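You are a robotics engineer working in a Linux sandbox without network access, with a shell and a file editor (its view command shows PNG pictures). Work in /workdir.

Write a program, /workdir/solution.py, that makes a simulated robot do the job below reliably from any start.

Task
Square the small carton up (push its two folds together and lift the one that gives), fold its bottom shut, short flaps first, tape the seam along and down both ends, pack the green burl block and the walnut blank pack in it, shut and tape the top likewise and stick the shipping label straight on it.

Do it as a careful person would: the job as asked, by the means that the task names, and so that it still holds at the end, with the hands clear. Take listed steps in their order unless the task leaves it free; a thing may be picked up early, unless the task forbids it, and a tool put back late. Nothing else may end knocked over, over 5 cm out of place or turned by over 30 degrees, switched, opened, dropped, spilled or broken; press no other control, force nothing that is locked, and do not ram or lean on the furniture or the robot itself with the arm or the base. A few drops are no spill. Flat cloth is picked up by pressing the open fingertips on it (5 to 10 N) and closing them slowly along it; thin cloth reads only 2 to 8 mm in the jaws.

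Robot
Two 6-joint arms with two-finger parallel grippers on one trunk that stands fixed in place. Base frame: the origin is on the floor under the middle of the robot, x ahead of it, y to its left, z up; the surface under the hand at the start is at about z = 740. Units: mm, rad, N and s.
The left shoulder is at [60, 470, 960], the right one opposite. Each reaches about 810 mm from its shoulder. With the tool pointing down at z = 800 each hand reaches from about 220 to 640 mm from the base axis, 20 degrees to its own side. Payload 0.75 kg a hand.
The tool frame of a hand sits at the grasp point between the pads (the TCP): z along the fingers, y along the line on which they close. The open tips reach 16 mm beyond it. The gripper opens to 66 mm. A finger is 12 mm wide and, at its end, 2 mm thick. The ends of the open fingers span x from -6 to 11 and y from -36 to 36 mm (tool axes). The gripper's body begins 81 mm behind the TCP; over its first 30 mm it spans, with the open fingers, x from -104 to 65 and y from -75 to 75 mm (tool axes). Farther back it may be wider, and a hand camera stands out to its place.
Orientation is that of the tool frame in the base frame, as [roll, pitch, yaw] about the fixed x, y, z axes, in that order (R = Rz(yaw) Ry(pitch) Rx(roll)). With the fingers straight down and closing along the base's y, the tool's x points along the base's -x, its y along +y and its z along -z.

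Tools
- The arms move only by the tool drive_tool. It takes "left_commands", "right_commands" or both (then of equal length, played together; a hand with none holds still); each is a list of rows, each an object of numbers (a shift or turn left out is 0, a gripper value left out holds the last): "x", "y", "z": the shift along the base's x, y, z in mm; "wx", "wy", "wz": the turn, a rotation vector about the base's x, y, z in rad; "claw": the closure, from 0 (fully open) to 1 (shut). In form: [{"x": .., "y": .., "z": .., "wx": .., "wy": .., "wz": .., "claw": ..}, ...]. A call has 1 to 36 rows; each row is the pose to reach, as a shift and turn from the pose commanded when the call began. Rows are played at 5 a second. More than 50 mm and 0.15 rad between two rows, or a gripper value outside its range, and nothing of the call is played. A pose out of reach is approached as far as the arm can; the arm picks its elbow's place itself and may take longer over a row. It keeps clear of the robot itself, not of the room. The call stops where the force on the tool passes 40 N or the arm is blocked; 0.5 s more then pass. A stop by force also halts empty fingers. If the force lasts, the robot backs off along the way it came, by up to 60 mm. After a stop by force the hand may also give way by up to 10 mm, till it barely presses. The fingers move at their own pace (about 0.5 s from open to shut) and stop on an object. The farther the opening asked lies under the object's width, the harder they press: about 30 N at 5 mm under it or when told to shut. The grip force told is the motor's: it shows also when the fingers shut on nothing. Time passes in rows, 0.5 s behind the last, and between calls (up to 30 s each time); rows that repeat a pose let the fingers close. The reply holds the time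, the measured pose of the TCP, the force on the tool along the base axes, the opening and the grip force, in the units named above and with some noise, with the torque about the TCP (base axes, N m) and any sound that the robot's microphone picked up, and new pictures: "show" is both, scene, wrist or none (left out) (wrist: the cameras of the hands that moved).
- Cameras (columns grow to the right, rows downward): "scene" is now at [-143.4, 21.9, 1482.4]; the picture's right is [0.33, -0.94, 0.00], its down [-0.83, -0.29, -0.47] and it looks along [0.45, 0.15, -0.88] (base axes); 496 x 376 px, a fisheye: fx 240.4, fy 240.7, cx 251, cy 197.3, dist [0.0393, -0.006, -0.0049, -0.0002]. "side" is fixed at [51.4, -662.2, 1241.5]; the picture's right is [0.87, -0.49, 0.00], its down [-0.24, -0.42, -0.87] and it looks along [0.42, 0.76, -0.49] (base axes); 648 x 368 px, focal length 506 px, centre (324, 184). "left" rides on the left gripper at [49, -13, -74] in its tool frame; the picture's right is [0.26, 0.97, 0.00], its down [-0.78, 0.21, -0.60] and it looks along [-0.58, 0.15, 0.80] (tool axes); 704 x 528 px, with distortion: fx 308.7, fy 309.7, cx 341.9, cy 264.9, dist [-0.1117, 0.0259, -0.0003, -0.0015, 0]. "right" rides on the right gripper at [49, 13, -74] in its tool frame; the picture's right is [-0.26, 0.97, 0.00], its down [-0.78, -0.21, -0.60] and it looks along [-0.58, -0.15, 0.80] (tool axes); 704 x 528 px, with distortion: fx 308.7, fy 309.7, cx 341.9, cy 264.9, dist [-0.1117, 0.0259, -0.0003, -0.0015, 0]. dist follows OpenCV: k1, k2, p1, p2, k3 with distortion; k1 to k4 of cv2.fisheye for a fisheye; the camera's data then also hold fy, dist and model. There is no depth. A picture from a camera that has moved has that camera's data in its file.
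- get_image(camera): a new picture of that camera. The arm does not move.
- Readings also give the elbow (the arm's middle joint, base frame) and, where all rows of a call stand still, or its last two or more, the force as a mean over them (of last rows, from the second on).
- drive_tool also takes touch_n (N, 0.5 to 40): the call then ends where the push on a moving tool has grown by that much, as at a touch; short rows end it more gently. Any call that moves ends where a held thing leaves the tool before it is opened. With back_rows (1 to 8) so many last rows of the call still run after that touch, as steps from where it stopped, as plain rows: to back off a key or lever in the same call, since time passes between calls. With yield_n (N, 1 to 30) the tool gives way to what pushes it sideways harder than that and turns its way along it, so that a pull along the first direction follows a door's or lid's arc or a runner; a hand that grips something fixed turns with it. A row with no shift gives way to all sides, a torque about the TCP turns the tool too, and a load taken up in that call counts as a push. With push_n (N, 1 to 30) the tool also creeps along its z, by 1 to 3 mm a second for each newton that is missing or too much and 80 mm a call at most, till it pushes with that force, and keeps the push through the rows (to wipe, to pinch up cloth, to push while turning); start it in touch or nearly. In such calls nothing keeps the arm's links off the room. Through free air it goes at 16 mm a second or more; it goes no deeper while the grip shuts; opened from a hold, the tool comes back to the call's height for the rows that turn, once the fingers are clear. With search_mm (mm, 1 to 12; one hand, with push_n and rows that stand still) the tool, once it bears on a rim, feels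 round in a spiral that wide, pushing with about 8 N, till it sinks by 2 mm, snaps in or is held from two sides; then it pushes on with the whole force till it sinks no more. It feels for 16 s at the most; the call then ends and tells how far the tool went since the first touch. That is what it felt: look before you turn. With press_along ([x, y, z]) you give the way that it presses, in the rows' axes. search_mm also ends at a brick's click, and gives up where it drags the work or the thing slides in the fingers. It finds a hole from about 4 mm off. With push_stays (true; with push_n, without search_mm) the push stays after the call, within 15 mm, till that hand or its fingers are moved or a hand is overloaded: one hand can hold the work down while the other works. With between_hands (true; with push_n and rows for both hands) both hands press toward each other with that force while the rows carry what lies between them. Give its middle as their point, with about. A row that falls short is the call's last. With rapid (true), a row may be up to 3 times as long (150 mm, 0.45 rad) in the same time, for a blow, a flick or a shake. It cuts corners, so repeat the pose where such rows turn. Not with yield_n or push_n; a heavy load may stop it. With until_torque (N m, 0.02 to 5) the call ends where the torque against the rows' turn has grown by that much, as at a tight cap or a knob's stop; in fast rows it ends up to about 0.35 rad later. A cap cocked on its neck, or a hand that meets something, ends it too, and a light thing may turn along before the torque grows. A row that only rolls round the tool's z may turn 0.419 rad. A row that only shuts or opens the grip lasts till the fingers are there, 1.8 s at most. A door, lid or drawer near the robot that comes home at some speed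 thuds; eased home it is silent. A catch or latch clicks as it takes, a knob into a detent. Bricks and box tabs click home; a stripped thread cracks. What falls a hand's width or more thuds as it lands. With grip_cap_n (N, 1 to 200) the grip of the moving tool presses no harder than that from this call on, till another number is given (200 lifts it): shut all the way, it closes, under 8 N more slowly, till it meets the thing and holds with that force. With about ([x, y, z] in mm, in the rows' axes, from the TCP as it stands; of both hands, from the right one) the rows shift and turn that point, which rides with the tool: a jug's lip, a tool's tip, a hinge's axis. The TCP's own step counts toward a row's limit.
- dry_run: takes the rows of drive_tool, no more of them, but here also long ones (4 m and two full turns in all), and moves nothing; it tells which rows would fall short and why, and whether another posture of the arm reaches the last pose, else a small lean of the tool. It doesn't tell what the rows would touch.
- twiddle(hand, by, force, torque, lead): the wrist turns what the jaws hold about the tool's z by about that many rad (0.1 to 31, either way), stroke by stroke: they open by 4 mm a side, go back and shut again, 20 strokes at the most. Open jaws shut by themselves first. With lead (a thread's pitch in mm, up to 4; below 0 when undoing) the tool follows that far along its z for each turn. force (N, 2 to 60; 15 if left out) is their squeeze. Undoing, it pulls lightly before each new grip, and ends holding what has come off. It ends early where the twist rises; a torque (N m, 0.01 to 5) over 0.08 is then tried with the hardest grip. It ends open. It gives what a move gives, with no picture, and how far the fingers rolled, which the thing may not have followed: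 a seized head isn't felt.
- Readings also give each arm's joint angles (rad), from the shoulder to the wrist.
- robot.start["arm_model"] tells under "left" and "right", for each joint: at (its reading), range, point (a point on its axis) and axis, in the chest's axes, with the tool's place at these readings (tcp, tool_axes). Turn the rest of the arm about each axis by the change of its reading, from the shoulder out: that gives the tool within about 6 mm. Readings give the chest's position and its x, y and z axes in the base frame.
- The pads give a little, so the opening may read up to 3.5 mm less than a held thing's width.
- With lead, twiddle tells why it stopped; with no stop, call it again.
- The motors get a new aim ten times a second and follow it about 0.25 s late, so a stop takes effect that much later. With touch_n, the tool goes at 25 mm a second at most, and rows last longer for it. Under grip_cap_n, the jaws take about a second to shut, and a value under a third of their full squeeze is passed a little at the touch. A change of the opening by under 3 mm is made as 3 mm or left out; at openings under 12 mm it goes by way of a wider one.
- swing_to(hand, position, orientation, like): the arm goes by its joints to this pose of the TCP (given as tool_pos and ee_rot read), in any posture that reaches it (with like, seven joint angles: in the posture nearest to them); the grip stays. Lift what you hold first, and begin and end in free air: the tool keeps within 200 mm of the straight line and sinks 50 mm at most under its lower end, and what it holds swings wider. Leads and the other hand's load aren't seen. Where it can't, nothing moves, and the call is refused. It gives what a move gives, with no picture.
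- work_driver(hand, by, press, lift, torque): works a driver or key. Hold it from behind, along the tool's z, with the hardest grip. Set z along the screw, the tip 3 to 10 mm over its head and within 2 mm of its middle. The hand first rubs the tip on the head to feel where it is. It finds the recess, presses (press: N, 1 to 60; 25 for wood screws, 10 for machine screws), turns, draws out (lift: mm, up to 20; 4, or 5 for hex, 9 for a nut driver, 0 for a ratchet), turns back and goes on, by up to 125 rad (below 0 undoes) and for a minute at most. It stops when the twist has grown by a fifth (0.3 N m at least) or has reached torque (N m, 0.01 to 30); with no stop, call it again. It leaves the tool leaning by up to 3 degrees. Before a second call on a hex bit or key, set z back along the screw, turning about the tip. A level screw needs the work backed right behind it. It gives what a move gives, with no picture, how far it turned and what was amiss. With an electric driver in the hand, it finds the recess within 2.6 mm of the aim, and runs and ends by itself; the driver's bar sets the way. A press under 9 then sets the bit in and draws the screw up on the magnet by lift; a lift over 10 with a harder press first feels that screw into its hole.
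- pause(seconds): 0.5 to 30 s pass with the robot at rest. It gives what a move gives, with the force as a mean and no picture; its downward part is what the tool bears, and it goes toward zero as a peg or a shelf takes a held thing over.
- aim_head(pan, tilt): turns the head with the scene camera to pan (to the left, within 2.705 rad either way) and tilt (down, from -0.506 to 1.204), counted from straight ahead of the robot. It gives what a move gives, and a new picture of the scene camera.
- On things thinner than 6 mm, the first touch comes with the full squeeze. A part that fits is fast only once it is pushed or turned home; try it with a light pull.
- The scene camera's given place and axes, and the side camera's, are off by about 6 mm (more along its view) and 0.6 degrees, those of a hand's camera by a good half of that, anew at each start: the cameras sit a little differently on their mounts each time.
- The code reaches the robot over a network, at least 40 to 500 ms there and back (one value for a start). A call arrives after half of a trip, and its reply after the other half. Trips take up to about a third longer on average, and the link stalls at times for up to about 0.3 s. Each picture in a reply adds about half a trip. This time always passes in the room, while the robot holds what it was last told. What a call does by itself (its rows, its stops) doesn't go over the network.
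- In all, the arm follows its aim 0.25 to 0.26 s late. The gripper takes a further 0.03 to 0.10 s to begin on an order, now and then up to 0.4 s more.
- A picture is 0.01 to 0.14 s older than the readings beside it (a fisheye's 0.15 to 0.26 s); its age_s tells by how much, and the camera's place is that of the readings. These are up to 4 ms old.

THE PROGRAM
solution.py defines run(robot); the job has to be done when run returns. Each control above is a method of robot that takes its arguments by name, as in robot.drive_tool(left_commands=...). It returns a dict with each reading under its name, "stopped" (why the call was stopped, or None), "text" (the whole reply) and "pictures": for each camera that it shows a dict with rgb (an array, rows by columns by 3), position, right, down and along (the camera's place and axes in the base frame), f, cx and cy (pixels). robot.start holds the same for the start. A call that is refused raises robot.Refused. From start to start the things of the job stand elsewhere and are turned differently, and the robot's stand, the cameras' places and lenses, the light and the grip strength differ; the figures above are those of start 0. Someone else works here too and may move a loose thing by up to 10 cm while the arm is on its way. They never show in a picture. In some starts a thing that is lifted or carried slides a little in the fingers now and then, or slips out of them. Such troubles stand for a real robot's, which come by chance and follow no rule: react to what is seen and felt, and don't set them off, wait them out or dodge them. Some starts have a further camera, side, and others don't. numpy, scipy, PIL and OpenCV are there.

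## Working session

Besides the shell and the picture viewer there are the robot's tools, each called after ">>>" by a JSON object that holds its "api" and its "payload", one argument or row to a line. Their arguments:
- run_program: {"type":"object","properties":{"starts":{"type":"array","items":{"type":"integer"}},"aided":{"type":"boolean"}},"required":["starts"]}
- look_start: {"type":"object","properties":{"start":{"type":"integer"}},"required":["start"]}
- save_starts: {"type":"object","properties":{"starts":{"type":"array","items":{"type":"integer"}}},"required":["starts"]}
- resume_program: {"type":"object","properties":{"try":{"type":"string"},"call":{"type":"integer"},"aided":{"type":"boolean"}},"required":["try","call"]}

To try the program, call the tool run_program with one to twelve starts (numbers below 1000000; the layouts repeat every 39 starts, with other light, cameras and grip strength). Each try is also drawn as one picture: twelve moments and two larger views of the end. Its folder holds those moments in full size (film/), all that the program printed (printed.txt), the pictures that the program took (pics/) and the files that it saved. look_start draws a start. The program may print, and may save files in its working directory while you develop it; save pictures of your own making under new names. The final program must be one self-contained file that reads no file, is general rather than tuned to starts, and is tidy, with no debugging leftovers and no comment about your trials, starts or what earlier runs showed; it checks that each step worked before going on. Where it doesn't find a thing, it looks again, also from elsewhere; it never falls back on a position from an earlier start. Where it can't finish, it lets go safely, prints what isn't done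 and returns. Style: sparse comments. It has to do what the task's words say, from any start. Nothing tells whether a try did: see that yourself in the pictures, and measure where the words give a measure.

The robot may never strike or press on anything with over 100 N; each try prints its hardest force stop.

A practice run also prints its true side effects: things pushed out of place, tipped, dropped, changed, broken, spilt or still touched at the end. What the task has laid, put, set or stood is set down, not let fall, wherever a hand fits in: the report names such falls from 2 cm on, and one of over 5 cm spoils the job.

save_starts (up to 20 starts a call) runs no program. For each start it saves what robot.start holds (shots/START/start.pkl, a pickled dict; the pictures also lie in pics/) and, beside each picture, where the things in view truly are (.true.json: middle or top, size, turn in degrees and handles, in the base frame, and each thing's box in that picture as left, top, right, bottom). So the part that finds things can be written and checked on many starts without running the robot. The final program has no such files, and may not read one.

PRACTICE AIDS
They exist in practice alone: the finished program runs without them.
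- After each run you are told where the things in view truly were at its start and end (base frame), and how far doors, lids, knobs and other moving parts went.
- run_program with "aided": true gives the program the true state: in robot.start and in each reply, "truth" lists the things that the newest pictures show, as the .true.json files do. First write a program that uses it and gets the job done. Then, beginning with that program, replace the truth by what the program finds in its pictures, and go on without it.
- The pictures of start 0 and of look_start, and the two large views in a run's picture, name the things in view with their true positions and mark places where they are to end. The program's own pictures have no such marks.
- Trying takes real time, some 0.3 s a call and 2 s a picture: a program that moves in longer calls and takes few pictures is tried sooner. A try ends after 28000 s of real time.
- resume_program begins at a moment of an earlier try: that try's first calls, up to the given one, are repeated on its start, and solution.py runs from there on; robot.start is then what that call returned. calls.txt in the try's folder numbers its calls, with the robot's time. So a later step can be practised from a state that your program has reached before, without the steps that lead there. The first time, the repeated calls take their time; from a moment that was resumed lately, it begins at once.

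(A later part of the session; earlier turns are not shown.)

```bash
cd /workdir && cat src/e_moves.py
```

```text
def tilted(side, tilt, turn=0):
    """Fingers leaning in from the arm's own side. Turn 0 closes along y, 90 has the camera outside, -90 inside."""
    s = SIGN[side]
    return rot(X, s * tilt) @ rot(Z, s * turn) @ DOWN


def leaning(toward, tilt, camera=-X):
    """Tool axes with the wrist leaning by tilt toward a level direction."""
    return aim(-(Z * math.cos(math.radians(tilt)) + unit(toward) * math.sin(math.radians(tilt))), camera)


def tip(p, R, offset=(0, 0, 16)):
    return pose(np.asarray(p, float) - R @ np.asarray(offset, float), R)


def clearance(path, boxes):
    """How far the body of the hand stays from these boxes."""
    body = HULL[HULL[:, 2] < -70]
    p = np.array([apply(T, body[:, :3]) for T in path])
    p = np.linspace(p[:-1], p[1:], 5)
    return min(((outside(p, *box) - body[:, 3]).min() for box in boxes), default=99.0)


def best(choices, score, enough=0.2):
    """The first choice that scores well enough, or else the least bad one."""
    tried = []
    for choice in choices:
        tried.append((score(choice), choice))
        if tried[-1][0] >= enough:
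            break
    return max(tried, key=lambda t: t[0])[1]


def comfort(paths, boxes=()):
    """How well hands can follow their paths; below zero, they strain or graze something."""
    return min(min(e + 9 * min(e, 0), clearance(path, boxes) / 60) for side, path in paths.items() for e in ease(side, path)[:1])


def easiest(side, paths, boxes=()):
    return best(paths, lambda path: comfort({side: path}, boxes))


def rest(rig, *arms):
    rig.travel({a: pose((270, -420 * SIGN[a.side], 1090), DOWN) for a in arms or (rig.left, rig.right)})


ON_FLAT = ((0, 40, 10), (-50, 70, 9), (-100, 50, 9), (-105, 90, 9)), ((0, -170, 12), (-40, -170, 12))
ON_SHUT = ((-60, 45, CARD), (0, 55, CARD)), ((60, -45, CARD), (0, -55, CARD))


def drag(rig, C, D, places, boxes, over=60):
    """Slide the carton from the pose C to D under the fingertips of both hands."""
    way = [shifted(C, over * Z), shifted(C, 12 * Z)] + [blend(C, D, s) for s in np.linspace(0, 1, 6)]

    def choices(side, points, tilts):
        home = (shoulder(side) - way[4][:3, 3]) * (1, 1, 0)
        for tilt, place, turn, s in product(tilts, points, (0, -15, 15, 30), (1, -1)):
            toward = rot(Z, turn) @ home
            yield [tip(apply(W, place), leaning(toward, tilt, s * toward)) for W in way]

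    paths = {rig.left: easiest("left", choices("left", places[0], (30, 38, 44, 50)), boxes),
             rig.right: easiest("right", choices("right", places[1], (20, 32)), boxes)}
    rig.travel({a: posture(a.side, *p) for a, p in paths.items()}, {a: 14 for a in paths})
    rig.drive({a: p[1:2] for a, p in paths.items()})
    shifts = rig.seat({a: p[2] for a, p in paths.items()}, -9 * Z)
    pull = unit(D[:3, 3] - C[:3, 3] + 1e-6) * 4 - 9 * Z
    rig.drive({a: [shifted(T, d) for T in paths[a][3:]] for a, d in zip(paths, shifts)}, efforts={a: pull for a in paths}, speed=80)
    rig.drive({a: a.away(0, (over - 30) * Z, 130 * Z - SIGN[a.side] * 140 * Y) for a in paths})


def fold_at(deg):
    """The right fold in the flat carton's frame when the walls stand at deg, and the way from it to the left fold."""
    a = math.radians(deg)
    p = vec(0, -LONG / 2 - SHORT * math.cos(a), CARD + SHORT * math.sin(a))
    return p, unit(vec(0, LONG / 2, CARD) - p)


def left_stop(C, y, z, tilt=49, side=1):
    return C @ tip((0, y, z), tilted("left", tilt, 90 * side), (-3.5 * side, 0, 16))


def crack_open(rig, C, height):
    """Push the folds together and lift the right one. It gives only if it is pushed a little above the table."""
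    L, R = rig.left, rig.right
    ey, edges = C[:3, 1], {L: vec(3.5, 0, 16), R: vec(-3.5, 0, 16)}

    def left(y, z):
        return left_stop(C, y, z, 26, -1)

    def right(y, z, angle=0):
        return C @ tip((0, y, z), tilted("right", 17 * (1 - angle / 55), 90), edges[R])

    def places():
        return [apply(inv(C), apply(a.read, edges[a])) for a in (L, R)]

    rig.travel({L: left(124, 70), R: right(-277, 70)}, {L: 13, R: 13})
    rig.drive({L: [left(124, 14)], R: [right(-277, 14)]})
    for a in (L, R):
        rig.go(a, shifted(a.goal, -28 * Z), touch_n=4)
    rig.drive({L: [L.goal], R: [R.goal]}, efforts={L: -12 * Z, R: -4 * Z})
    l, r = places()
    rig.trim(R, right(-274, r[2] + height), Z)
    rig.go(R, shifted(R.goal, 36 * ey), speed=30)
    (_, l[1], _), r = places()
    stop = left(*l[1:])
    angles, forces = (2, 5.5, 5.5, 8, 14, 22, 32, 42, 50), (14, 14, 33, 33, 28, 22, 20, 18, 18)
    arc = [right(*(r + fold_at(t)[0] - fold_at(2)[0])[1:], max(t - 6, 0)) for t in angles]
    rig.drive({L: [stop] * 9, R: arc}, speed=35,
              efforts={L: [-f * ey - 14 * Z for f in forces], R: [f * C[:3, :3] @ fold_at(t)[1] for t, f in zip(angles, forces)]})
    snap(rig, 'arc')
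    rig.drive({L: [stop] * 3, R: arc[6:3:-1]}, speed=80, efforts={L: [-f * ey - 10 * Z for f in (10, 6, 3)], R: [f * ey for f in (10, 6, 0)]})
    rig.drive({L: [shifted(stop, 15 * ey + 10 * Z), left(150, 70)], R: [shifted(arc[4], -35 * ey), shifted(arc[4], 60 * Z - 55 * ey)]})


def fork(C, deg, width=40, back=0):
    """The right hand with a finger on either side of the raised fold."""
    tilt = np.interp(deg, (95, 140), (40, 22))
    t, a = math.radians(tilt), math.radians(max(deg, 90 - tilt))
    upper = fold_at(deg)[0] + vec(0, width * (math.cos(t) + math.sin(t) / math.tan(a)) - 3, CARD)
    return C @ tip(upper, tilted("right", tilt), (0, width / 2, 16 + back))


def raise_walls(rig, C, angle):
    """Push the raised fold up against the left hand's stop, then pin the carton down and take that hand away."""
    L, R = rig.left, rig.right
    ey, angle = C[:3, 1], max(angle - 4, 10)
    rig.travel({L: left_stop(C, 140, 70), R: shifted(fork(C, angle, back=60), -20 * ey)}, {L: 40, R: 40})
    rig.go(L, left_stop(C, 126, 18))
    rig.go(L, shifted(L.goal, -28 * Z), touch_n=4)
    rig.drive({L: [L.goal], R: [shifted(fork(C, angle, back=angle / 10), -20 * ey)]}, efforts={L: -12 * Z}, speed=60)
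    C, stop = shifted(C, 10 * ey + 5 * Z), L.goal
    angles = angle + (97 - angle) * vec(0, 0.07, 0.18, 0.38, 0.6, 0.8, 1)
    forces = [6, 12, 13, 14, 14, 13, 12]
    rig.drive({L: [stop] * 7, R: [fork(C, t) for t in angles]}, speed=70,
              efforts={L: [-0.6 * f * ey - 12 * Z for f in forces], R: [f * C[:3, :3] @ fold_at(t)[1] for t, f in zip(angles, forces)]})
    snap(rig, 'raised')
    for _ in range(7):
        rig.go(R, fork(C, 99), effort=4 * ey - 20 * Z, speed=50)
        if R.force[2] > 22:
            break
        C = shifted(C, -2.5 * Z)
    snap(rig, 'pinned')
    rig.go(L, *L.away(0, 10 * ey + 12 * Z, 40 * ey + 75 * Z, 190 * ey + 170 * Z))
    snap(rig, 'alone')
    if R.force[2] < 8:
        raise Failed("the carton slid away")
    return C


def overbend(rig, C, seconds):
    """The creases spring back, so the walls are pressed over as far as they go."""
    R, ey = rig.right, C[:3, 1]
    rig.drive({R: [fork(C, t) for t in (107, 116, 125)]}, efforts={R: [4 * ey - f * Z for f in (18, 14, 10)]}, speed=60)
    for angle in np.arange(127.5, 153, 2.5):
        rig.go(R, fork(C, angle), effort=R.effort)
        if R.force[2] > 18:
            break
    rig.call("pause", seconds=seconds)
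    snap(rig, 'over %d' % angle)
    rig.go(R, *[fork(C, t) for t in np.linspace(angle, 80, 6)[1:]], fork(C, 80, back=60), speed=80)


def tumble_paths(start, end, width, top, angles, tilts, aside=0):
    """Both hands' ways, and the directions that they squeeze in."""
    way = [(blend(start, end, s) @ pose(R=rot(Y, np.interp(s, (0, 1), angles))), np.interp(s, (0, 1), tilts)) for s in np.linspace(0, 1, 9)]
    way = way[:1] + [(shifted(W, (top - W[2, 3]) * Z), t) for W, t in way] + [(shifted(way[-1][0], -3 * Z), tilts[1])]
    paths = {a: [W @ tip((aside, -s * width / 2, 0), tilted(a, t, 90)) for W, t in way] for a, s in SIGN.items()}
    inward = {a: np.array([s * W[:3, 1] for W, t in way]) for a, s in SIGN.items()}
    return {a: [shifted(p[0], -d * inward[a][0] + up * Z) for d, up in ((28, 85), (20, 10))] + p for a, p in paths.items()}, inward


def tumble(rig, *plan, squeeze=16):
    """Squeeze the carton between both hands and tip it over about y.

    It goes between two level frames, near which the fingertips hold it; at an angle of 0 the hands lie flat."""
    L, R = rig.left, rig.right
    paths, inward = ({a: d[a.side] for a in (L, R)} for d in tumble_paths(*plan))
    rig.travel({a: posture(a.side, *p) for a, p in paths.items()}, {L: 50, R: 50})
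    rig.drive({a: p[1:2] for a, p in paths.items()})
    rig.drive({a: p[2:3] for a, p in paths.items()}, speed=50)
    rig.drive({a: p[2:3] for a, p in paths.items()}, efforts={a: squeeze * f[0] for a, f in inward.items()})
    state(rig, 'squeezed')
    rig.drive({a: p[3:-1] for a, p in paths.items()}, efforts={a: squeeze * f[1:-1] for a, f in inward.items()}, speed=120)
    snap(rig, 'turned')
    rig.drive({a: p[-1:] for a, p in paths.items()}, efforts={a: squeeze * f[-1] for a, f in inward.items()}, speed=50)
    rig.drive({a: a.away(0, -25 * f[-1] + 8 * Z, -70 * f[-1] + 130 * Z) for a, f in inward.items()})


def on_flap(B, out, deg, r, off=0.0):
    """A point on the outer face of the flap that looks out along this axis of the rim B, when it is folded in by deg."""
    b = math.radians(deg)
    hinge = out * SHORT / 2 if out[1] else out * LONG / 2 - Z * CARD
    up, face = Z * math.cos(b) - out * math.sin(b), out * math.cos(b) + Z * math.sin(b)
    return apply(B, hinge + up * r + face * CARD + out * off)


def sliding(A, B):
    return [shifted(blend(A, B, s), 6 * Z) for s in np.linspace(0, 1, 7)] + [B]


def flap_grip(stations, angle):
    """The right hand's path for taking the long flap on the -y side and leading the rim through these frames."""
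    hinge = pose((0, -SHORT / 2 - CARD / 2, 0), rot(X, -angle))
    way = stations[:1] + [W for A, B in zip(stations, stations[1:]) for W in sliding(A, B)]
    grips = [hinge @ pose(52 * Z, rot(Z, turn) @ DOWN @ rot(Y, slant)) for slant in (0, -20, 20) for turn in (0, 180)]
    return easiest("right", ([way[0] @ G @ pose(-60 * Z)] + [W @ G for W in way] + [way[-1] @ G @ pose(-60 * Z)] for G in grips))


def take_flap(rig, stations, angle):
    """Returns the tool's pose in the frame of the rim."""
    R, path = rig.right, flap_grip(stations, angle)
    rig.travel({R: posture("right", *path)}, {R: 60})
    rig.go(R, path[1], speed=100)
    rig.go(R, opening=0, hold=6, grip_cap_n=20)
    state(rig, 'flap')
    return inv(stations[0]) @ path[1]


def slide(rig, G, B):
    R = rig.right
    rig.go(R, *[W @ G for W in sliding(R.goal @ inv(G), B)], speed=100)


def release_flap(rig):
    R = rig.right
    rig.go(R, opening=50, hold=3)
    rig.go(R, R.goal @ pose(-65 * Z))


def flap_paths(B, left, steps, width, pad=1, slants=(0, 15, -15, 28, -28), shift=0):
    """Both hands' ways for pushing two opposite flaps with the outer (1) or the inner (-1) finger's pad.

    A step holds the flap's angle, the radius of the touch, a distance off the flap and the tool's tilt."""
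    paths = {}
    for side, out in (("left", left), ("right", -left)):
        way, choices = B[:3, :3] @ out, []
        camera = np.cross(Z, way)
        camera *= np.sign(camera @ (shoulder(side) - B[:3, 3]))
        for slant in slants:
            for c in (camera, -camera):
                axes = [leaning(way, step[3], c) @ rot(Y, -slant) for step in steps]
                finger = vec(0, np.sign(axes[0][:, 1] @ way) * pad * width / 2, 16)
                choices.append([tip(on_flap(B, out, *step[:3]) - c * shift, A, finger) for step, A in zip(steps, axes)])
        paths[side] = easiest(side, choices)
    return paths


def spread_paths(B):
    steps = [(0, 115, -16, 25), (0, 56, -16, 25)] + [(5 - t, 56, 0, 25 + t / 10) for t in (10, 30, 55, 80)] + [(-30, 58, 0, 28), (-15, 125, 0, 25)]
    return flap_paths(B, Y, steps, 44, -1)


def short_paths(B):
    steps = ((0, 105, 17, 24), (0, 56, 17, 24), (0, 56, 0, 24), (25, 56, 0, 24), (50, 54, 0, 24), (75, 50, 0, 24),
             (100, 46, 0, 24), (125, 48, 0, 18), (145, 50, 0, 12), (160, 50, 0, 10), (125, 48, 0, 18), (95, 48, 0, 24), (20, 70, 0, 24), (-10, 95, 0, 24))
    return flap_paths(B, -X, steps, 36, slants=(10, 15), shift=9)


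def long_paths(B, flare):
    steps = [(-flare, 110, 15, 28), (-flare, 56, 15, 28)] + [(t, 56, 0, 28) for t in np.linspace(-flare, 0, 3)]
    return flap_paths(B, Y, steps + [(25, 56, 0, 30), (50, 52, 0, 36), (72, 46, 0, 42), (92, 40, 0, 44)], 30)


def approach(rig, paths, opening):
    paths = {a: paths[a.side] for a in (rig.left, rig.right)}
    rig.travel({a: posture(a.side, *p) for a, p in paths.items()}, {a: opening for a in paths})
    return paths


def spread_flaps(rig, B):
    paths = approach(rig, spread_paths(B), 44)
    rig.drive({a: p[1:-2] for a, p in paths.items()}, speed=80, hold=5)
    rig.drive({a: p[-2:] for a, p in paths.items()})


def fold_short_flaps(rig, B, seconds):
    """The flaps are held far down inside until their creases have set."""
    paths = approach(rig, short_paths(B), 36)
    rig.drive({a: p[1:5] for a, p in paths.items()}, speed=80)
    outward = {a: SIGN[a.side] * B[:3, 0] for a in paths}
    rig.drive({a: p[5:10] for a, p in paths.items()}, speed=80,
              efforts={a: [7 * (math.sin(t) * d - math.cos(t) * Z) for t in np.radians([0, 10, 35, 55, 70])] for a, d in outward.items()})
    rig.call("pause", seconds=seconds)
    snap(rig, 'short140')
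    rig.drive({a: p[10:] for a, p in paths.items()})


def fold_long_flaps(rig, B, flare):
    paths = approach(rig, long_paths(B, flare), 30)
    rig.drive({a: p[1:-1] for a, p in paths.items()}, speed=80)
    rig.seat({a: p[-1] for a, p in paths.items()}, -12 * Z)
    snap(rig, 'long90')


def straddling(B):
    toward = B[:3, :3] @ rot(Z, -20) @ -X
    axes = leaning(toward, 28, toward)
    finger = vec(0, 35 * np.sign(axes[:, 1] @ B[:3, 1]), 16)
    steps = ((30, 50, 40), (35, 50, 5), (55, 47, 0), (75, 44, 0), (90, 42, 0))
    return [tip(on_flap(B, Y, *step) - 56 * B[:3, 0], axes, finger) for step in steps]


def straddle(rig, B):
    """Hold both long flaps down with the left hand; the right one lets go."""
    L, R, way = rig.left, rig.right, straddling(B)
    rig.go(L, *L.away(0, 35 * Z + 20 * B[:3, 1], 85 * Z + 25 * B[:3, 1]))
    rig.travel({L: posture("left", *way)}, {L: 66})
    rig.go(L, *way[1:-1], speed=60)
    rig.seat({L: way[-1]}, -16 * Z)
    rig.go(R, *R.away(0, 30 * Z, 90 * Z - 110 * B[:3, 1]))


def block_grip(height):
    """The hand leans along the block, which it takes off its middle so that the camera fits into the carton."""
    return pose((-30, 0, height + 2), leaning(X, 28, X))


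def at_block(A, height, boxes):
    return easiest("left", ([shifted(G, 90 * Z), G, shifted(G, 110 * Z)] for G in (A @ placed(0, 0, 0, t) @ block_grip(height) for t in (0, 180))), boxes)


def packing(B, floor, height):
    """The way over the left flap and down into the middle of the carton, with the block across the seam."""
    G = pose(vec(*B[:2, 3], floor), B[:3, :3] @ rot(Z, 90)) @ block_grip(height)
    top, left = (B[2, 3] + FLAP + 15 - floor) * Z, B[:3, 1]
    return [shifted(G, d) for d in (top + 120 * left, top + 15 * left, top - 60 * Z, 15 * Z, -2 * Z)]


def check_grip(arm, low, high, what):
    if not low < arm.opening < high:
        arm.carry()
        raise Failed(f"{what} isn't in the hand")


def take_block(rig, path, height):
    L = rig.left
    rig.travel({L: posture("left", *path)}, {L: 66})
    hsnap(rig, 'hover')
    rig.go(L, path[1], speed=100)
    rig.go(L, opening=0, hold=4, grip_cap_n=200)
    check_grip(L, 17, 50, "the block")
    L.carry(1.5, balls=[(*apply(inv(block_grip(height)), (x, 0, height / 2)), 28) for x in (-45, 0, 45)])
    rig.go(L, path[2])
    hsnap(rig, 'lifted')
    check_grip(L, 17, 50, "the block")


def put_block(rig, path):
    L = rig.left
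    rig.travel({L: posture("left", *path)})
    check_grip(L, 17, 50, "the block")
    rig.go(L, *path[1:-1], speed=100)
    rig.go(L, path[-1], speed=40)
    state(rig, 'down')
    L.carry()
    rig.go(L, opening=62, hold=2)
    rig.go(L, *path[-2::-1])


GUN_BALLS = np.array([(39, 8, 29, 60), (125, -38, 29, 36), (-135, -17, 29, 20), (-95, -17, 29, 20), (-40, -12, 29, 35)], float)
GUN_GRIP = pose((-38, -17, 33), rot(Y, -45) @ rot(Z, 180) @ DOWN)
GUN_CARRY = pose((-40, -17, 33), DOWN)


def turning(A, B):
    a, b = A @ GUN_CARRY, B @ GUN_CARRY
    turn = heading(B) - heading(A)
    way = [pose(a[:3, 3] + s * (b - a)[:3, 3] + 5 * Z, rot(Z, s * turn) @ a[:3, :3]) for s in np.linspace(0, 1, 7)]
    return [shifted(a, 80 * Z), a, *way, b, shifted(b, 80 * Z)]


def turn_gun(rig, A, B):
    R, way = rig.right, turning(A, B)
    rig.travel({R: posture("right", *way)}, {R: 60})
    rig.go(R, way[1])
    rig.go(R, opening=0, hold=4, grip_cap_n=200)
    check_grip(R, 15, 32, "the tape gun")
    rig.go(R, *way[2:-1], effort=2 * Z, speed=120)
    rig.go(R, opening=50, hold=2)
    rig.go(R, way[-1])


def raising(A, G=GUN_GRIP):
    """The hand's way from the lying gun to the hanging one. The nose stays on the table while it would else sink in the jaws."""
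    nose, way = apply(A, (150, -17, 0)), []
    for deg in np.linspace(0, 90, 10):
        W = pose(nose, rot(A[:3, 1], deg)) @ pose(-nose) @ A @ G
        way.append(shifted(W, ((A @ G)[:3, 3] - W[:3, 3]) * (0.7, 0.7, 0) + Z * max(deg - 55, 0) * 1.5))
    return [shifted(way[0], 80 * Z), *way, shifted(way[-1], 120 * Z)]


def parking(view, A, C):
    """A place on the bare table for the gun that now lies at A, clear of the work on the carton at C."""
    bare = ((like(view.image, WOOD, 0.12) > 0.4) & (view.hidden == 0)).astype(np.float32)
    rim = np.vstack([np.column_stack([ring(ball[:2], ball[3] + 12), np.zeros(10)]) for ball in GUN_BALLS])
    right = min(C[1, 3] - 275, -385)
    zones = [(placed(C[0, 3], 0, TABLE, 0), vec(135, -right, 99)), (C, vec(45, 320, 99))]

    def score(B):
        p = apply(B, rim)
        own = outside(p, A @ pose((20, -10, 0)), vec(190, 110, 99)) < 0
        taken = np.mean(np.where(own, 0, 1 - view.sample(bare, view.project(p[None]))[0]))
        room = min(0.2 - 3 * taken, *(0.2 + outside(p, *zone).min() / 200 for zone in zones), 0.2 + (p[:, 0].min() - C[0, 3] + 110) / 200)
        return room if room < 0 else min(room, ease("right", raising(B))[0], ease("right", turning(A, B))[0])

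    spots = [(x, y, yaw) for x in range(390, 601, 30) for y in range(-690, -419, 30) for yaw in range(-155, -94, 15)]
    spots.sort(key=lambda s: np.linalg.norm((vec(*s) - (450, -560, -125)) * (1, 1, 3)))
    return best((placed(x, y, TABLE, yaw) for x, y, yaw in spots), score, 0.17)


def hold_gun(arm, G):
    arm.carry(5, *apply(inv(G), [(20, 0, 29), ROLLER]), np.column_stack([apply(inv(G), GUN_BALLS[:, :3]), GUN_BALLS[:, 3]]))


def take_gun(rig, A):
    R, way = rig.right, raising(A)
    rig.travel({R: posture("right", *way)}, {R: 56})
    rig.go(R, way[1])
    rig.go(R, opening=0, hold=4, grip_cap_n=200)
    check_grip(R, 15, 32, "the tape gun")
    R.carry(3)
    rig.go(R, *way[2:8], speed=100)
    hold_gun(R, GUN_GRIP)
    rig.go(R, *way[8:])
    check_grip(R, 15, 32, "the tape gun")


def put_gun(rig, A, G):
    R, way = rig.right, raising(A, G)
    rig.travel({R: way[-1]})
    rig.go(R, *way[-2:7:-1])
    R.carry(3)
    rig.go(R, *way[7:0:-1], speed=100)
    R.carry()
    rig.go(R, shifted(way[1], -2 * Z))
    rig.go(R, opening=50, hold=2)
    rig.go(R, way[0])


def gun_at(B, x, z, lean, y=0.0):
    """The gun's pose with its roller at x, y, z over the shut carton and its handle leaning toward the far end."""
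    axes = rot(Y, lean) @ np.column_stack([-Z, X, -Y])
    return B @ pose(vec(x, y, z + CARD) - axes @ ROLLER, axes)


def taping(B, G=GUN_GRIP):
    return [gun_at(B, *p) @ G for p in ((110, 40, 10), (150, 15, 12), (152, -55, 12), (0, 12, 10), (-130, 8, -60), (-126, -58, -60), (-170, -45, -20))]


def press_roller(rig, way, force):
    """Bring the roller against a wall. The wrist's torque tells its load better than the arm's force does."""
    R, total, effort = rig.right, np.zeros(3), NO_FORCE
    lever = np.cross(R.goal[:3, :3] @ R.points[1], -way)
    free = R.moment
    for _ in range(14):
        load = (R.moment - free) @ lever / (lever @ lever)
        note('     load %.1f at %.1f' % (load, total @ way))
        if effort.any() and abs(load - force) < 0.5:
            break
        if load > 1.6 and not effort.any():
            step, effort = -load / 0.35, way * force
        else:
            step = np.clip((force - load) / 0.35, -6, 6) if effort.any() else 5
        total += step * way
        rig.go(R, shifted(R.goal, step * way), effort=effort, speed=30)
    else:
        raise Failed("the roller didn't meet the carton")
    return total


def tape_seam(rig, B, G, sight):
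    """Roll up the far wall, along the seam and down the near wall, and cut. Returns the rips heard on these three stretches.

    G is the tool's pose on the gun; sight tells where the gun is seen, if it is."""
    L, R = rig.left, rig.right
    ex, ey = B[:3, 0], B[:3, 1]
    rips = []

    def at(x, z, lean):
        return gun_at(B, x, z, lean) @ G

    def correct():
        nonlocal G
        T = sight(R.goal @ inv(G))
        G = G if T is None else inv(T) @ R.goal

    def seat(x, z, lean, effort):
        nonlocal G
        rig.seat({R: at(x, z, lean)}, effort, short=1)
        G = inv(gun_at(B, x, z, lean)) @ R.goal

    def count():
        rips.append(sum("rip" in s for s in rig.sounds))
        rig.sounds.clear()

    rig.go(R, at(146, 18, 12), at(150, -20, 12), at(148, -58, 12), at(138, -58, 12), speed=100)
    wall = 138 + press_roller(rig, -ex, 5.2) @ ex
    gsnap(rig, 'pressed')
    rig.sounds.clear()
    rig.go(R, at(wall, -22, 12), effort=R.effort, speed=30)
    correct()
    rig.drive({R: [at(wall, -4, 12), at(wall - 2, 10, 12), at(wall - 9, 18, 12)]}, efforts={R: [-5.2 * ex, -4 * ex - Z, -2 * ex - 3 * Z]}, speed=30)
    gsnap(rig, 'edge')
    count()
    correct()
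    rig.go(R, at(min(wall - 9, 106), 16, 12), effort=R.effort)
    seat(97, 12, 10, -7 * Z)
    gsnap(rig, 'on top')
    rig.go(R, at(10, 12, 10), effort=-7 * Z - 2 * ex, speed=50)
    correct()
    seat(5, 12, 10, -7 * Z)
    gsnap(rig, 'half')
    side = tip(apply(B, (0, 58, CARD)), tilted("left", 42, -90))
    rig.go(L, *L.away(0, 25 * Z + 10 * Y - 15 * ex))
    rig.go(L, shifted(side, 40 * Z + 25 * Y - 50 * ex), shifted(side, 15 * Z), opening=40, speed=100)
    rig.seat({L: side}, -18 * Z)
    rig.go(R, at(-90, 12, 5), effort=-7 * Z - 2 * ex, speed=50)
    seat(-95, 12, 5, -7 * Z)
    count()
    gsnap(rig, 'near end')
    rig.drive({R: [at(-108, 12, -25), at(-122, 10, -50), at(-136, 4, -60)]}, efforts={R: [-7 * Z - 2 * ex, -4 * Z - 2 * ex, -2 * Z]}, speed=30)
    rig.go(R, at(-132, -12, -60), speed=30)
    seat(-126, -12, -60, 10 * ex)
    gsnap(rig, 'seated')
    rig.sounds.clear()
    rig.go(R, at(-126, -60, -60), effort=10 * ex, speed=25)
    count()
    gsnap(rig, 'near wall')
    rig.go(R, at(-127, -60, -42), at(-135, -60, -26), effort=8 * ex, speed=30, spin=0.4)
    rig.go(R, at(-168, -47, -20), speed=40)
    rig.go(R, at(-180, 45, -20), gun_at(B, -150, 70, 0, -120) @ G)
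    rig.go(L, *L.away(0, 40 * Z, 110 * ey + 110 * Z))
    return rips


PINCH = vec(-40, 0, 0)


def label_paths(A, P, boxes):
    """The left hand's ways for drawing the label off the feeder at A and for laying it down at P, free end first."""
    def ways(turn, pitch):
        G = tip(PINCH, rot(Z, turn) @ aim(rot(Y, pitch) @ X, Y))
        back, forth = rot(Z, turn) @ -X, rot(Z, turn) @ X
        reach = (LABEL / 2 - PINCH[:2]) @ np.abs(forth[:2])
        take = [A @ shifted(G, d) for d in (70 * back + 50 * Z, 35 * back + 12 * Z, 0 * Z, 25 * Z - 15 * X, 75 * Z - 50 * X, 130 * Z - 70 * X)]
        lay = [P @ shifted(G, reach * ((1 - math.cos(a)) * forth + math.sin(a) * Z) + up * Z)
               for a, up in zip(np.radians(pitch * vec(1, 1, 0.66, 0.33, 0)), (60, 8, 2, 2, 2))]
        return take, lay + [P @ shifted(G, d) for d in (9 * Z + 4 * back, 12 * Z + 45 * back, 70 * Z + 70 * back)]

    def score(pair):
        return min(comfort({"left": path}, boxes) for path in pair)

    return best((ways(turn, pitch) for turn in (0, -15, 15, -30, -45, -60) for pitch in (32, 40)), score, 0.12)


def take_label(rig, path):
    L = rig.left
    rig.travel({L: posture("left", *path)}, {L: 36})
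    rig.go(L, *path[1:3], speed=60)
    lsnap(rig, 'at label')
    rig.go(L, opening=0, hold=5, grip_cap_n=200)
    lsnap(rig, 'pinched')
    rig.go(L, *path[3:], speed=60)
    L.carry(balls=[(0, 0, z, 40) for z in (50, 90)])
    lsnap(rig, 'lifted')


def thumb(P, x, z=0.0):
    """The right hand's fingertips side by side on the label."""
    toward = P[:3, :3] @ rot(Z, -35) @ X
    return tip(apply(P, (x, 0, z)), aim(-Z * 0.97 + toward * -0.26, -P[:3, 0]))


def lay_label(rig, path, P):
    L, R = rig.left, rig.right
    rig.travel({L: posture("left", *path)})
    lsnap(rig, 'over')
    rig.go(L, *path[1:5], speed=40)
    lsnap(rig, 'laid')
    L.carry()
    rig.travel({R: thumb(P, 40, 70)}, {R: 40})
    rig.seat({R: thumb(P, 40)}, -10 * Z)
    lsnap(rig, 'pinned')
    rig.go(L, path[5], opening=14, hold=3)
    rig.go(L, path[6], speed=40)
    rig.go(L, path[7])
    lsnap(rig, 'let go')
    rest(rig, L)


def smooth_label(rig, P):
    R = rig.right
    level = apply(inv(P), apply(R.goal, (0, 0, 16)))[2]
    rig.go(R, thumb(P, -46, level), effort=-8 * Z, speed=40)
    rig.go(R, *R.away(0, 60 * Z))
```

```bash
cd /workdir && cat src/f_job.py; cat plib.py; cat q28.py; cat runs/081*/out.txt
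```

```text
LOOKS = ((-0.1, 0.8), (0.35, 0.75), (-0.55, 0.75))
SHUT = (90, 90, 90, 90)
STAND = pose(PLATFORM.mean(0) - 50 * Z), (PLATFORM[2] - PLATFORM[0]) / 2 + 50 * Z


def near(A, B, mm, deg):
    return np.linalg.norm(A[:2, 3] - B[:2, 3]) < mm and gap(A, B)[1] < math.radians(deg)


def flare(box):
    return max(-box.flaps[::2].min(), 0)


def footprint(T, half):
    return apply(T, outline(CORNERS[[1, 3, 7, 5]] * half, [8] * 4)[:, 0])


def block_box(name, A):
    half = BLOCKS[name][0] / 2
    return shifted(A, half[2] * Z), half


class Job:
    def __init__(self, robot):
        self.rig = Rig(robot)
        self.eyes = Eyes(self.rig)
        self.blocks, self.packed, self.held = {}, [], None
        self.box, self.gun_grip, self.tries = None, GUN_GRIP, 0
        self.heights = [5.7, 4.8, 6.8, 4, 8]

    def steps(self):
        return [("look the table over", self.survey), ("make room", self.make_room), ("square the carton up", self.square_up),
                ("stand it on end", self.stand_up), ("fold the bottom shut", self.shut_bottom), ("tape the bottom", self.tape),
                ("turn it over", self.turn_over), ("pack the blocks", self.pack), ("fold the top shut", self.shut_top), ("tape the top", self.tape),
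                ("stick the label on", self.stick_label), ("put the tape gun back", self.tidy_up)]

    def attempt(self, step):
        for self.tries in range(5):
            try:
                return step()
            except Failed as why:
                note('  FAILED: %s' % why)
                trouble = why
                self.back_off()
        raise trouble

    def back_off(self):
        rig = self.rig
        for arm in (rig.right, rig.left):
            with suppress(Failed):
                rig.go(arm, arm.read, opening=None if arm.weight else max(arm.opening, 40), hold=2)
                rig.go(arm, *arm.away(20 * Z - 25 * arm.goal[:3, 2], 80 * Z - 55 * arm.goal[:3, 2]), speed=80)
        with suppress(Failed):
            self.lay_gun_down()
        with suppress(Failed):
            rest(rig)

    def turn_head(self, pan, tilt):
        return self.rig.call("aim_head", pan=pan, tilt=tilt)["pictures"]["scene"]

    def find(self, what, finder):
        """Look for a thing; if need be, with the free arms drawn back and from other sides."""
        rig = self.rig
        found = finder(self.eyes.view(rig.picture("scene")))
        if found is None:
            note('  %s not seen at once' % what)
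            free = [a for a in (rig.left, rig.right) if not (a.weight or a.effort.any() or a.opening < 12)]
            if free:
                rest(rig, *free)
            for look in LOOKS[::-1]:
                if found is None or look == LOOKS[0]:
                    view = self.eyes.view(self.turn_head(*look))
                    found = finder(view) if found is None else found
        if found is None:
            raise Failed(f"{what} can't be seen")
        return found

    def see(self, *guesses, **spread):
        """Find the carton near one of the states that it may be in, or else farther off."""
        def finder(view):
            fits = [find_carton(view, box, **spread) for box in guesses]
            for d in sorted(grid((-50, 0, 50), range(-150, 151, 50)), key=np.linalg.norm):
                if max(found for _, found in fits) < 0.64:
                    fits += [find_carton(view, Carton(box.stance, box.state + np.pad(d, (0, 7))), **{**spread, "spread": (25, 25, 14)}) for box in guesses]
            box, found = max(fits, key=lambda fit: fit[1])
            csnap(self.rig, box, found)
            return box if found > (0.66 if box.stance == "lying" else 0.57) else None

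        return self.keep(self.find("the carton", finder))

    def keep(self, box):
        self.box, self.rig.obstacles["carton"] = box, box.bounds()
        return box

    def see_flat(self):
        box = Carton.at("lying", self.find("the flat carton", find_flat), angle=2)
        csnap(self.rig, box, 1)
        return self.keep(box)

    def see_blocks(self):
        """A block that is out of sight has the other one lying on it."""
        names = [name for name in BLOCKS if name not in self.packed and name != self.held]

        def finder(view):
            found = {name: find_block(view, name, TABLE) for name in names}
            seen = [A for A in found.values() if A is not None]
            if len(seen) == len(names) and (len(seen) < 2 or gap(*seen)[0] > 42):
                return found
            if len(names) == 2 and self.piled:
                upper, lower = sorted(names, key=lambda name: name != self.piled)
                A = find_block(view, upper, TABLE + BLOCKS[lower][0][2])
                return None if A is None else {upper: A, lower: placed(*A[:2, 3], TABLE, heading(A))}

        self.blocks = self.find("a block", finder)
        bsnap(self.rig, self.blocks)

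    def things(self, *but):
        return [STAND, self.feeder[0], (self.label, vec(*LABEL / 2 + 10, 8))] + [block_box(name, A) for name, A in self.blocks.items() if name not in but]

    def left_limit(self, name):
        """How far to the left the table is free of this block; in line with the carton the left hand needs more room."""
        p = footprint(*block_box(name, self.blocks[name]))
        return (p[:, 1] + np.interp(np.abs(p[:, 0] - self.x), (50, 90), (0, 40))).min()

    def survey(self):
        for arm in (self.rig.left, self.rig.right):
            self.eyes.hand_view(arm)
        rest(self.rig)
        for pan in (0.0, 0.3, -0.3):
            if self.eyes.calibrate(self.turn_head(pan, 1.15)):
                break
        self.x = max(350, find_table_edge(self.eyes.view(self.turn_head(*LOOKS[0]))) + 96)
        self.label = self.find("the label", find_label)
        self.feeder = [(self.label @ pose((26, 0, -38)), vec(59, 60, 38)), (self.label, vec(*LABEL / 2, 1))]
        self.gun = self.gun_home = self.find("the tape gun", find_gun)
        self.piled = None
        self.see_blocks()
        self.see_flat()

    def make_room(self):
        self.clear_blocks()
        self.flat_spot = placed(self.x, np.clip(min(self.box.base[1, 3], min(map(self.left_limit, self.blocks)) - 345), -235, -120), TABLE, 0)
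        view = self.eyes.view(self.rig.picture("scene"))
        self.parking = parking(view, self.gun, self.flat_spot)
        note('  spot %s parking %s %.0f' % (self.flat_spot[:2, 3], self.parking[:2, 3], heading(self.parking)))
        self.move_gun(self.parking)

    def move_gun(self, goal):
        turn_gun(self.rig, self.find("the tape gun", find_gun), goal)
        rest(self.rig, self.rig.right)
        self.gun = self.find("the tape gun", find_gun)
        if not near(self.gun, goal, 30, 15):
            raise Failed("the tape gun isn't where it was to go")

    def clear_blocks(self):
        """Lay a block that is in the way of the work on the other one."""
        if self.held is None:
            self.see_blocks()
            name = min(self.blocks, key=self.left_limit)
            if self.piled or self.left_limit(name) > 95:
                return
            self.fetch(name)
        name, L = self.held, self.rig.left
        self.see_blocks()
        (lower, A), = self.blocks.items()
        down = at_block(shifted(A, BLOCKS[lower][0][2] * Z), BLOCKS[name][0][2], self.feeder)[1]
        self.put([shifted(down, d * Z) for d in (70, 15, -2)])
        self.piled = name
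        rest(self.rig, L)
        self.see_blocks()

    def fetch(self, name):
        rig, height = self.rig, BLOCKS[name][0][2]
        for _ in range(4):
            try:
                take_block(rig, at_block(self.blocks[name], height, self.things(name)), height)
                self.held, self.piled = name, None
                return
            except Failed as why:
                note('  %s' % why)
                trouble = why
                rig.go(rig.left, *rig.left.away(60 * Z), opening=66)
                rest(rig, rig.left)
                self.see_blocks()
        raise trouble

    def put(self, path):
        try:
            put_block(self.rig, path)
        finally:
            self.held = self.held if self.rig.left.weight else None

    def square_up(self):
        rig, seconds = self.rig, 4
        if self.tries:
            self.see_tube(self.box.base, (4, 20, 40, 62, 85), (0, 40))
            self.clear_blocks()
        else:
            self.see_flat()
        for _ in range(10):
            C, angle = self.box.base, self.box.angle
            if angle > 85:
                return
            if angle < 30 and not near(C, self.flat_spot, 16 if angle < 9 else 36, 7):
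                drag(rig, C, self.flat_spot, ON_FLAT, self.things(), 60 + 2.5 * angle)
                self.see_tube(self.flat_spot, (angle / 2,), (0, 30))
            elif angle < 9:
                crack_open(rig, C, self.heights[0])
                self.heights.append(self.heights.pop(0))
                self.see_tube(C, (4, 18), (12,))
            else:
                C = raise_walls(rig, C, angle)
                overbend(rig, C, seconds)
                seconds += 4
                rest(rig)
                self.see_tube(C, (78, 92), (-10, 15, 40))
        raise Failed("the walls won't stand square")

    def see_tube(self, C, angles, shifts):
        box = self.see(*(Carton.at("lying", C @ pose(y * Y), angle=a) for a in angles for y in shifts), walls=8, flaps=2)
        return self.see_flat() if box.angle < 6 else box

    def handy(self, plan):
        return comfort(tumble_paths(*plan)[0], self.things())

    def tip_over(self, plans, stance, yaw):
        """Tumble the carton by the most comfortable of these plans, and see that it stands as it should."""
        plan = best(plans, self.handy, 0.12)
        self.tumbled = Carton.at(stance, plan[1] @ placed(0, 0, 0, yaw))
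        tumble(self.rig, *plan)
        if self.see(self.tumbled, self.box, walls=12).stance != stance:
            raise Failed("the carton slipped")

    def stand_up(self):
        if self.tries and self.see(self.box, self.tumbled).stance == "on flaps":
            return
        box = self.box
        start = placed(*box.frame[:3, 3], box.yaw)
        ends = (placed(max(370, self.x), y, TABLE + FLAP + DEEP / 2, 0) for y in (-140, -160, -180, -200))
        # With one fingertip above the other, the hands keep the loose walls square.
        self.tip_over(((start, end, LONG + 2 * CARD, TABLE + 172, (90, 180), (tilt, 103), -28) for end in ends for tilt in (95, 85)), "on flaps", -90)

    def turn_over(self):
        if self.tries and self.see(self.box, self.tumbled).stance == "on bottom":
            return
        if max(map(self.handy, self.flips(self.box.rim))) < 0:
            spots = (self.rim_at(max(350, self.x - 30), y, -20) for y in (-125, -150, -175))
            self.shove(best(spots, lambda B: self.handy(next(self.flips(B))), 0.14))
        self.tip_over(self.flips(self.box.rim), "on bottom", 0)

    def shove(self, spot):
        drag(self.rig, self.box.rim, spot, ON_SHUT, self.things())
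        self.see(Carton.at(self.box.stance, spot, SHUT), self.box, flaps=2)

    def flips(self, B):
        ends = (placed(x, y, TABLE + CARD + DEEP / 2 + 12, 0) for y in (-180, -195) for x in (max(375, self.x), 395))
        return ((shifted(B, -(DEEP / 2 + 12) * Z), end, SHORT + 2 * CARD, TABLE + 185, (180, 0), (108, 76)) for end in ends)

    def rim_at(self, x, y, yaw):
        return placed(x, y, self.box.rim[2, 3], yaw)

    def top_spot(self):
        return self.rim_at(max(365, self.x), -85, -33)

    def shut_bottom(self):
        def suits(B):
            """Folding turns the carton a little to the right, and it must then still lie well for being turned over."""
            flip = self.handy(next(self.flips(B @ placed(8, 0, 0, -6))))
            A = B @ placed(4, 0, 0, 3)
            return flip if flip < 0 else min(flip, comfort(short_paths(A)), comfort(long_paths(A, 0)), comfort({"right": taping(A)}))

        spots = [(x, y, yaw) for y in (-115, -135, -155, -170) for x in (350, 362, 375) for yaw in (-23, -26, -19) if x > self.x - 40]
        self.shut(best((self.rim_at(*spot) for spot in spots), suits, 0.1))

    def shut_top(self):
        self.shut(self.top_spot())

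    def shut(self, spot):
        """Ends with the left hand holding both long flaps down."""
        rig, box = self.rig, self.box
        self.spot = spot
        if self.tries:
            box = self.see(*(Carton.at(box.stance, box.base, (a, b, a, b)) for a, b in ((-25, 0), (0, 85), (50, 85), (90, 90))), flaps=18)
        if box.flaps[::2].max() < 30:
            if not near(box.rim, spot, 18, 6) or comfort(short_paths(box.rim)) < 0:
                self.lead(take_flap(rig, [box.rim, spot], box.flaps[0]), spot)
                release_flap(rig)
                box = self.see(self.box, spread=(8, 8, 4))
            fold_short_flaps(rig, box.rim, 12 + 4 * self.tries)
            approach(rig, long_paths(box.rim, flare(box)), 30)
            box = self.see(Carton.at(box.stance, box.base, (box.flaps[0], 88, box.flaps[2], 88)), spread=(8, 8, 4))
            if box.flaps[1::2].min() < 76:
                raise Failed("the short flaps sprang back")
        if box.flaps[::2].min() < 80:
            fold_long_flaps(rig, box.rim, flare(box))
            box = self.see(Carton.at(box.stance, box.base, SHUT), spread=(8, 8, 4), flaps=2)
        elif not near(box.rim, spot, 25, 9):
            self.shove(spot)
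        straddle(rig, self.box.rim)
        rest(rig, rig.right)
        self.see(self.box, spread=(6, 6, 3), flaps=2)

    def tape(self):
        rig = self.rig
        if self.tries:
            self.shut(self.spot)
        self.fetch_gun()
        B = self.box.rim
        rig.travel({rig.right: posture("right", *taping(B))})
        gsnap(rig, 'hover')
        T = self.sight(rig.right.read @ inv(GUN_GRIP))
        if T is None or np.any(np.greater(gap(self.gun_grip, GUN_GRIP), (40, 0.28))):
            raise Failed("the tape gun has shifted in the hand")
        rips = tape_seam(rig, B, inv(T) @ rig.right.goal, self.sight)
        note('  rips %s' % rips)
        self.lay_gun_down()
        rest(rig)
        self.see(self.box, flaps=2)

    def sight(self, T):
        T = self.eyes.held_gun(T, self.box)
        note('   sight', None if T is None else I(apply(inv(self.box.rim) @ T, ROLLER) - CARD * Z))
        if T is not None:
            self.gun_grip = inv(T) @ self.rig.right.read
        return T

    def lead(self, G, spot):
        """Slide the carton by its flap till it is seen at the spot; returns the grip as it then is."""
        for _ in range(3):
            slide(self.rig, G, spot)
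            box = self.see(Carton.at(self.box.stance, spot, self.box.flaps))
            G = inv(box.rim) @ self.rig.right.goal
            if near(box.rim, spot, 8, 3):
                break
        return G

    def fetch_gun(self):
        rig = self.rig
        for _ in range(4):
            try:
                self.gun = self.find("the tape gun", find_gun)
                if ease("right", raising(self.gun))[0] < 0:
                    self.move_gun(self.parking)
                take_gun(rig, self.gun)
                self.gun_grip = GUN_GRIP
                return
            except Failed as why:
                note('  %s' % why)
                trouble = why
                if rig.right.weight:
                    break
                rig.go(rig.right, *rig.right.away(0, 70 * Z), opening=56)
                rest(rig, rig.right)
        raise trouble

    def lay_gun_down(self):
        if self.rig.right.weight:
            put_gun(self.rig, self.parking, self.gun_grip)

    def pack(self):
        rig, box = self.rig, self.box
        if self.tries:
            box = self.see(box, flaps=20)
        if box.flaps[::2].max() > -25:
            spread_flaps(rig, box.rim)
            box = self.see(Carton.at(box.stance, box.base, (-50, 0, -50, 0)))
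        rest(rig, rig.left)
        aside = self.rim_at(box.base[0, 3], -180, 0)

        def suits(B):
            walls = footprint(B, vec(LONG / 2 + CARD, SHORT / 2 + CARD, LABEL_Z - B[2, 3]))
            return min(comfort({"left": packing(B, TABLE, 34)}), *(outside(walls, *part).min() / 50 for part in self.feeder))

        spot = best((self.rim_at(x, y, yaw) for x in (min(self.x, 365), 345, 325) for y in (-70, -50, -90) for yaw in (3, 15, -9)), suits)
        G = take_flap(rig, [box.rim, aside, spot, self.top_spot()], box.flaps[0])
        while len(self.packed) < len(BLOCKS):
            if self.held is None:
                slide(rig, G, aside)
                self.keep(Carton.at(box.stance, aside, box.flaps))
                self.see_blocks()
                self.fetch(self.piled or next(iter(self.blocks)))
            name, floor = self.held, TABLE + CARD + sum(BLOCKS[name][0][2] for name in self.packed)
            height = BLOCKS[name][0][2]
            rig.travel({rig.left: posture("left", *packing(spot, floor, height))})
            hsnap(rig, 'held')
            G = self.lead(G, spot)
            self.put(packing(self.box.rim, floor, height))
            hsnap(rig, 'packed')
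            self.packed.append(name)
            self.blocks.pop(name, None)
            rest(rig, rig.left)
        self.lead(G, self.top_spot())
        release_flap(rig)
        self.see(self.box, spread=(8, 8, 4))

    def stick_label(self):
        rig = self.rig
        self.label = self.find("the label", find_label)
        box = self.see(self.box, flaps=2)
        P = box.rim @ pose((0, -33, CARD))
        take, lay = label_paths(self.label, P, [*self.feeder, box.bounds()])
        take_label(rig, take)
        lay_label(rig, lay, P)
        smooth_label(rig, P)
        rest(rig)
        self.see(box, flaps=2)

    def tidy_up(self):
        self.move_gun(self.gun_home)
        rest(self.rig)


def run(robot):
    job = Job(robot)
    steps = job.steps()
    for k, (name, step) in enumerate(steps):
        try:
            job.attempt(step)
        except Failed as why:
            print(f"Stopped because {why}. Not done: {', '.join(name for name, _ in steps[k:])}.")
            return
    print("The carton is packed, taped and labelled.")
from lib import *
import time
for f in ('b_robot','c_carton','d1_fit','d2_eyes','e_moves'): exec(open('/workdir/src/%s.py'%f).read())
class Fake:
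    def __init__(s,st): s.start=st
def shot(s):
    st=pickle.load(open(f'shots/{s}/start.pkl','rb')); return Eyes(Rig(Fake(st))),st['pictures']['scene'],{t['name']:t for t in json.load(open(f'shots/{s}/pics/000_scene.true.json'))['things']}
def draw(view,edges,p,half=60,sc=5,solids=None):
    u,v=view.project(np.array(p,float)).astype(int); rgb=view.rgb.copy(); rgb[view.hidden>0]//=2; rgb[view.hidden>0,2]+=60
    im=Image.fromarray(rgb).crop((u-half,v-half,u+half,v+half)).resize((int(2*half*sc),)*2,Image.BICUBIC); d=ImageDraw.Draw(im)
    if solids is not None: edges=edges[~screened(view.T[:3,3],edges.mean(1),solids)]
    for a,b in (view.project(edges)-(u-half,v-half)+.5)*sc: d.line([*(a*.8+b*.2),*(a*.2+b*.8)],fill=(0,255,255))
    return im

NAMES = ['front', 'left', 'back', 'right']
def truth_carton(seen, mem):
    get = lambda n, d=0: mem['small carton ' + n]['now'] if 'small carton ' + n in mem else d
    ang = next((seen['small carton %s wall' % n]['now'] if n != 'back' else 180 - seen['small carton back wall']['now'] for n in NAMES[1:] if 'small carton %s wall' % n in seen), get('left wall', 90))
    up, lo = [get(n + ' top flap') for n in NAMES], [get(n + ' bottom flap') for n in NAMES]
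    names = ['small carton'] + ['small carton %s wall' % n for n in NAMES[1:]] + ['small carton %s %s flap' % (n, e) for e in ('top', 'bottom') for n in NAMES]
    pairs = [(P[0][:3, 3], seen[n]['centre']) for n, P in zip(names, panels(ang, up, lo)) if n in seen]
    if len(pairs) < 4: return None
    A, B = (np.array(a, float) for a in zip(*pairs))
    Rm = Rotation.align_vectors(B - B.mean(0), A - A.mean(0))[0].as_matrix()
    F = pose(B.mean(0) - Rm @ A.mean(0), Rm)
    if F[2, 1] > 0.99:
        C = F @ pose((-75 * math.cos(math.radians(ang)) * -1, 0, 0), LYING.T)
        return Carton('lying', (*C[:2, 3], heading(C), ang, 0, *up))
    if F[2, 2] < -0.99:
        C = F @ pose(R=rot(Y, 180)); return Carton('on flaps', (*F[:2, 3], heading(C), 180 - ang, F[2, 3] - 866.5, lo[0], lo[3], lo[2], lo[1]))
    if F[2, 2] > 0.99: return Carton('on bottom', (*F[:2, 3], heading(F), ang, F[2, 3] - 794.1, *up))
def frames(run, cam='scene'):
    run = sorted(glob.glob('/workdir/runs/%s*/' % run), key=len)[0]
    log = pickle.load(open(run + 'log.pkl', 'rb')); files = sorted(glob.glob(run + 'pics/*_%s.png' % cam), key=lambda f: int(f.split('/')[-1].split('_')[0]))
    ents = []; last = None; mem = {}
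    for e in log:
        r = e['reply']
        if 'left_tool_pos' in r: last = r
        seen = {t['name']: t for t in r.get('truth', [])}; mem = {**mem, **seen}
        if cam in e['pics']: ents.append((e, last, seen, mem))
    for f, (e, last, seen, mem) in zip(files[-len(ents):], ents):
        if last: yield f, e, last, seen, mem
def note(*a): pass
from plib import *
for d in sorted(glob.glob('runs/%s*'%sys.argv[1])):
  obs={'left':[],'right':[]}; last=None; Q=[]
  for e in pickle.load(open(d+'/log.pkl','rb')):
    if 'left_tool_pos' in e['reply']: last=e['reply']
    for s in SIGN:
      if s in e['pics'] and e['n']>2: Q.append((s,np.delete(last[s+'_joint angles'],2)))
  for k,((kind,A,pivot,dd,T),(s,q)) in enumerate(zip(pickle.load(open(d+'/hov.pkl','rb')),Q)):
    if k==2: continue
    v=View.__new__(View); v.__dict__.update(dd)
    t=T.get({'gun':'red tape gun','label':'shipping label'}.get(kind,kind))
    yaw=t['yaw']+90*(kind=='label'); yaw=heading(A)+(yaw-heading(A)+90)%180-90; W=placed(*t['centre'][:2],A[2,3],yaw)
    B=fit_free(v,{'gun':gun_model,'label':label_model}.get(kind,lambda:block_model(kind))(),A,pivot)
    obs[s].append((q,W@inv(B)@forward(s,q)))
  for s in SIGN:
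    def res(x): return np.array([np.r_[(T-forward(s,q+x))[:3,3],np.degrees(rotvec(T[:3,:3]@forward(s,q+x)[:3,:3].T))] for q,T in obs[s]])
    x=least_squares(lambda x:np.r_[(res(x)/[3,3,3,1,1,1]).ravel(),x/0.06],np.zeros(6)).x
    print(d[-7:],s,'offs',np.degrees(x))
    for a,b in zip(res(x*0),res(x)): print('    ',a.round().astype(int),b.round().astype(int))
== 0 look the table over: call 0 t=0
[10 t9] green [405 56 740] y-77 true [403 56 757] y-77 t0; walnu [364 178 740] y21 true [362 178 751] y-159 t0;
[11 t9] see lying [475 -217 -40 2 0 0 0 0 0] 1.00 true ?
== 1 make room: call 11 t=9
== 2 square the carton up: call 51 t=82
== END t=82
== 0 look the table over: call 0 t=0
[10 t9] green [374 80 740] y9 true [372 79 757] y9 t0; walnu [320 242 740] y10 true [317 241 751] y10 t0;
[11 t9] see lying [398 -136 0 2 0 0 0 0 0] 1.00 true ?
== 1 make room: call 11 t=9
== 2 square the carton up: call 51 t=81
== END t=81
== 0 look the table over: call 0 t=0
[10 t10] green [399 120 740] y-73 true [395 119 757] y-73 t0; walnu [522 153 740] y-67 true [518 152 751] y-67 t0;
[11 t10] see lying [468 -134 -15 2 0 0 0 0 0] 1.00 true ?
== 1 make room: call 11 t=10
== 2 square the carton up: call 51 t=91
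== END t=91
```

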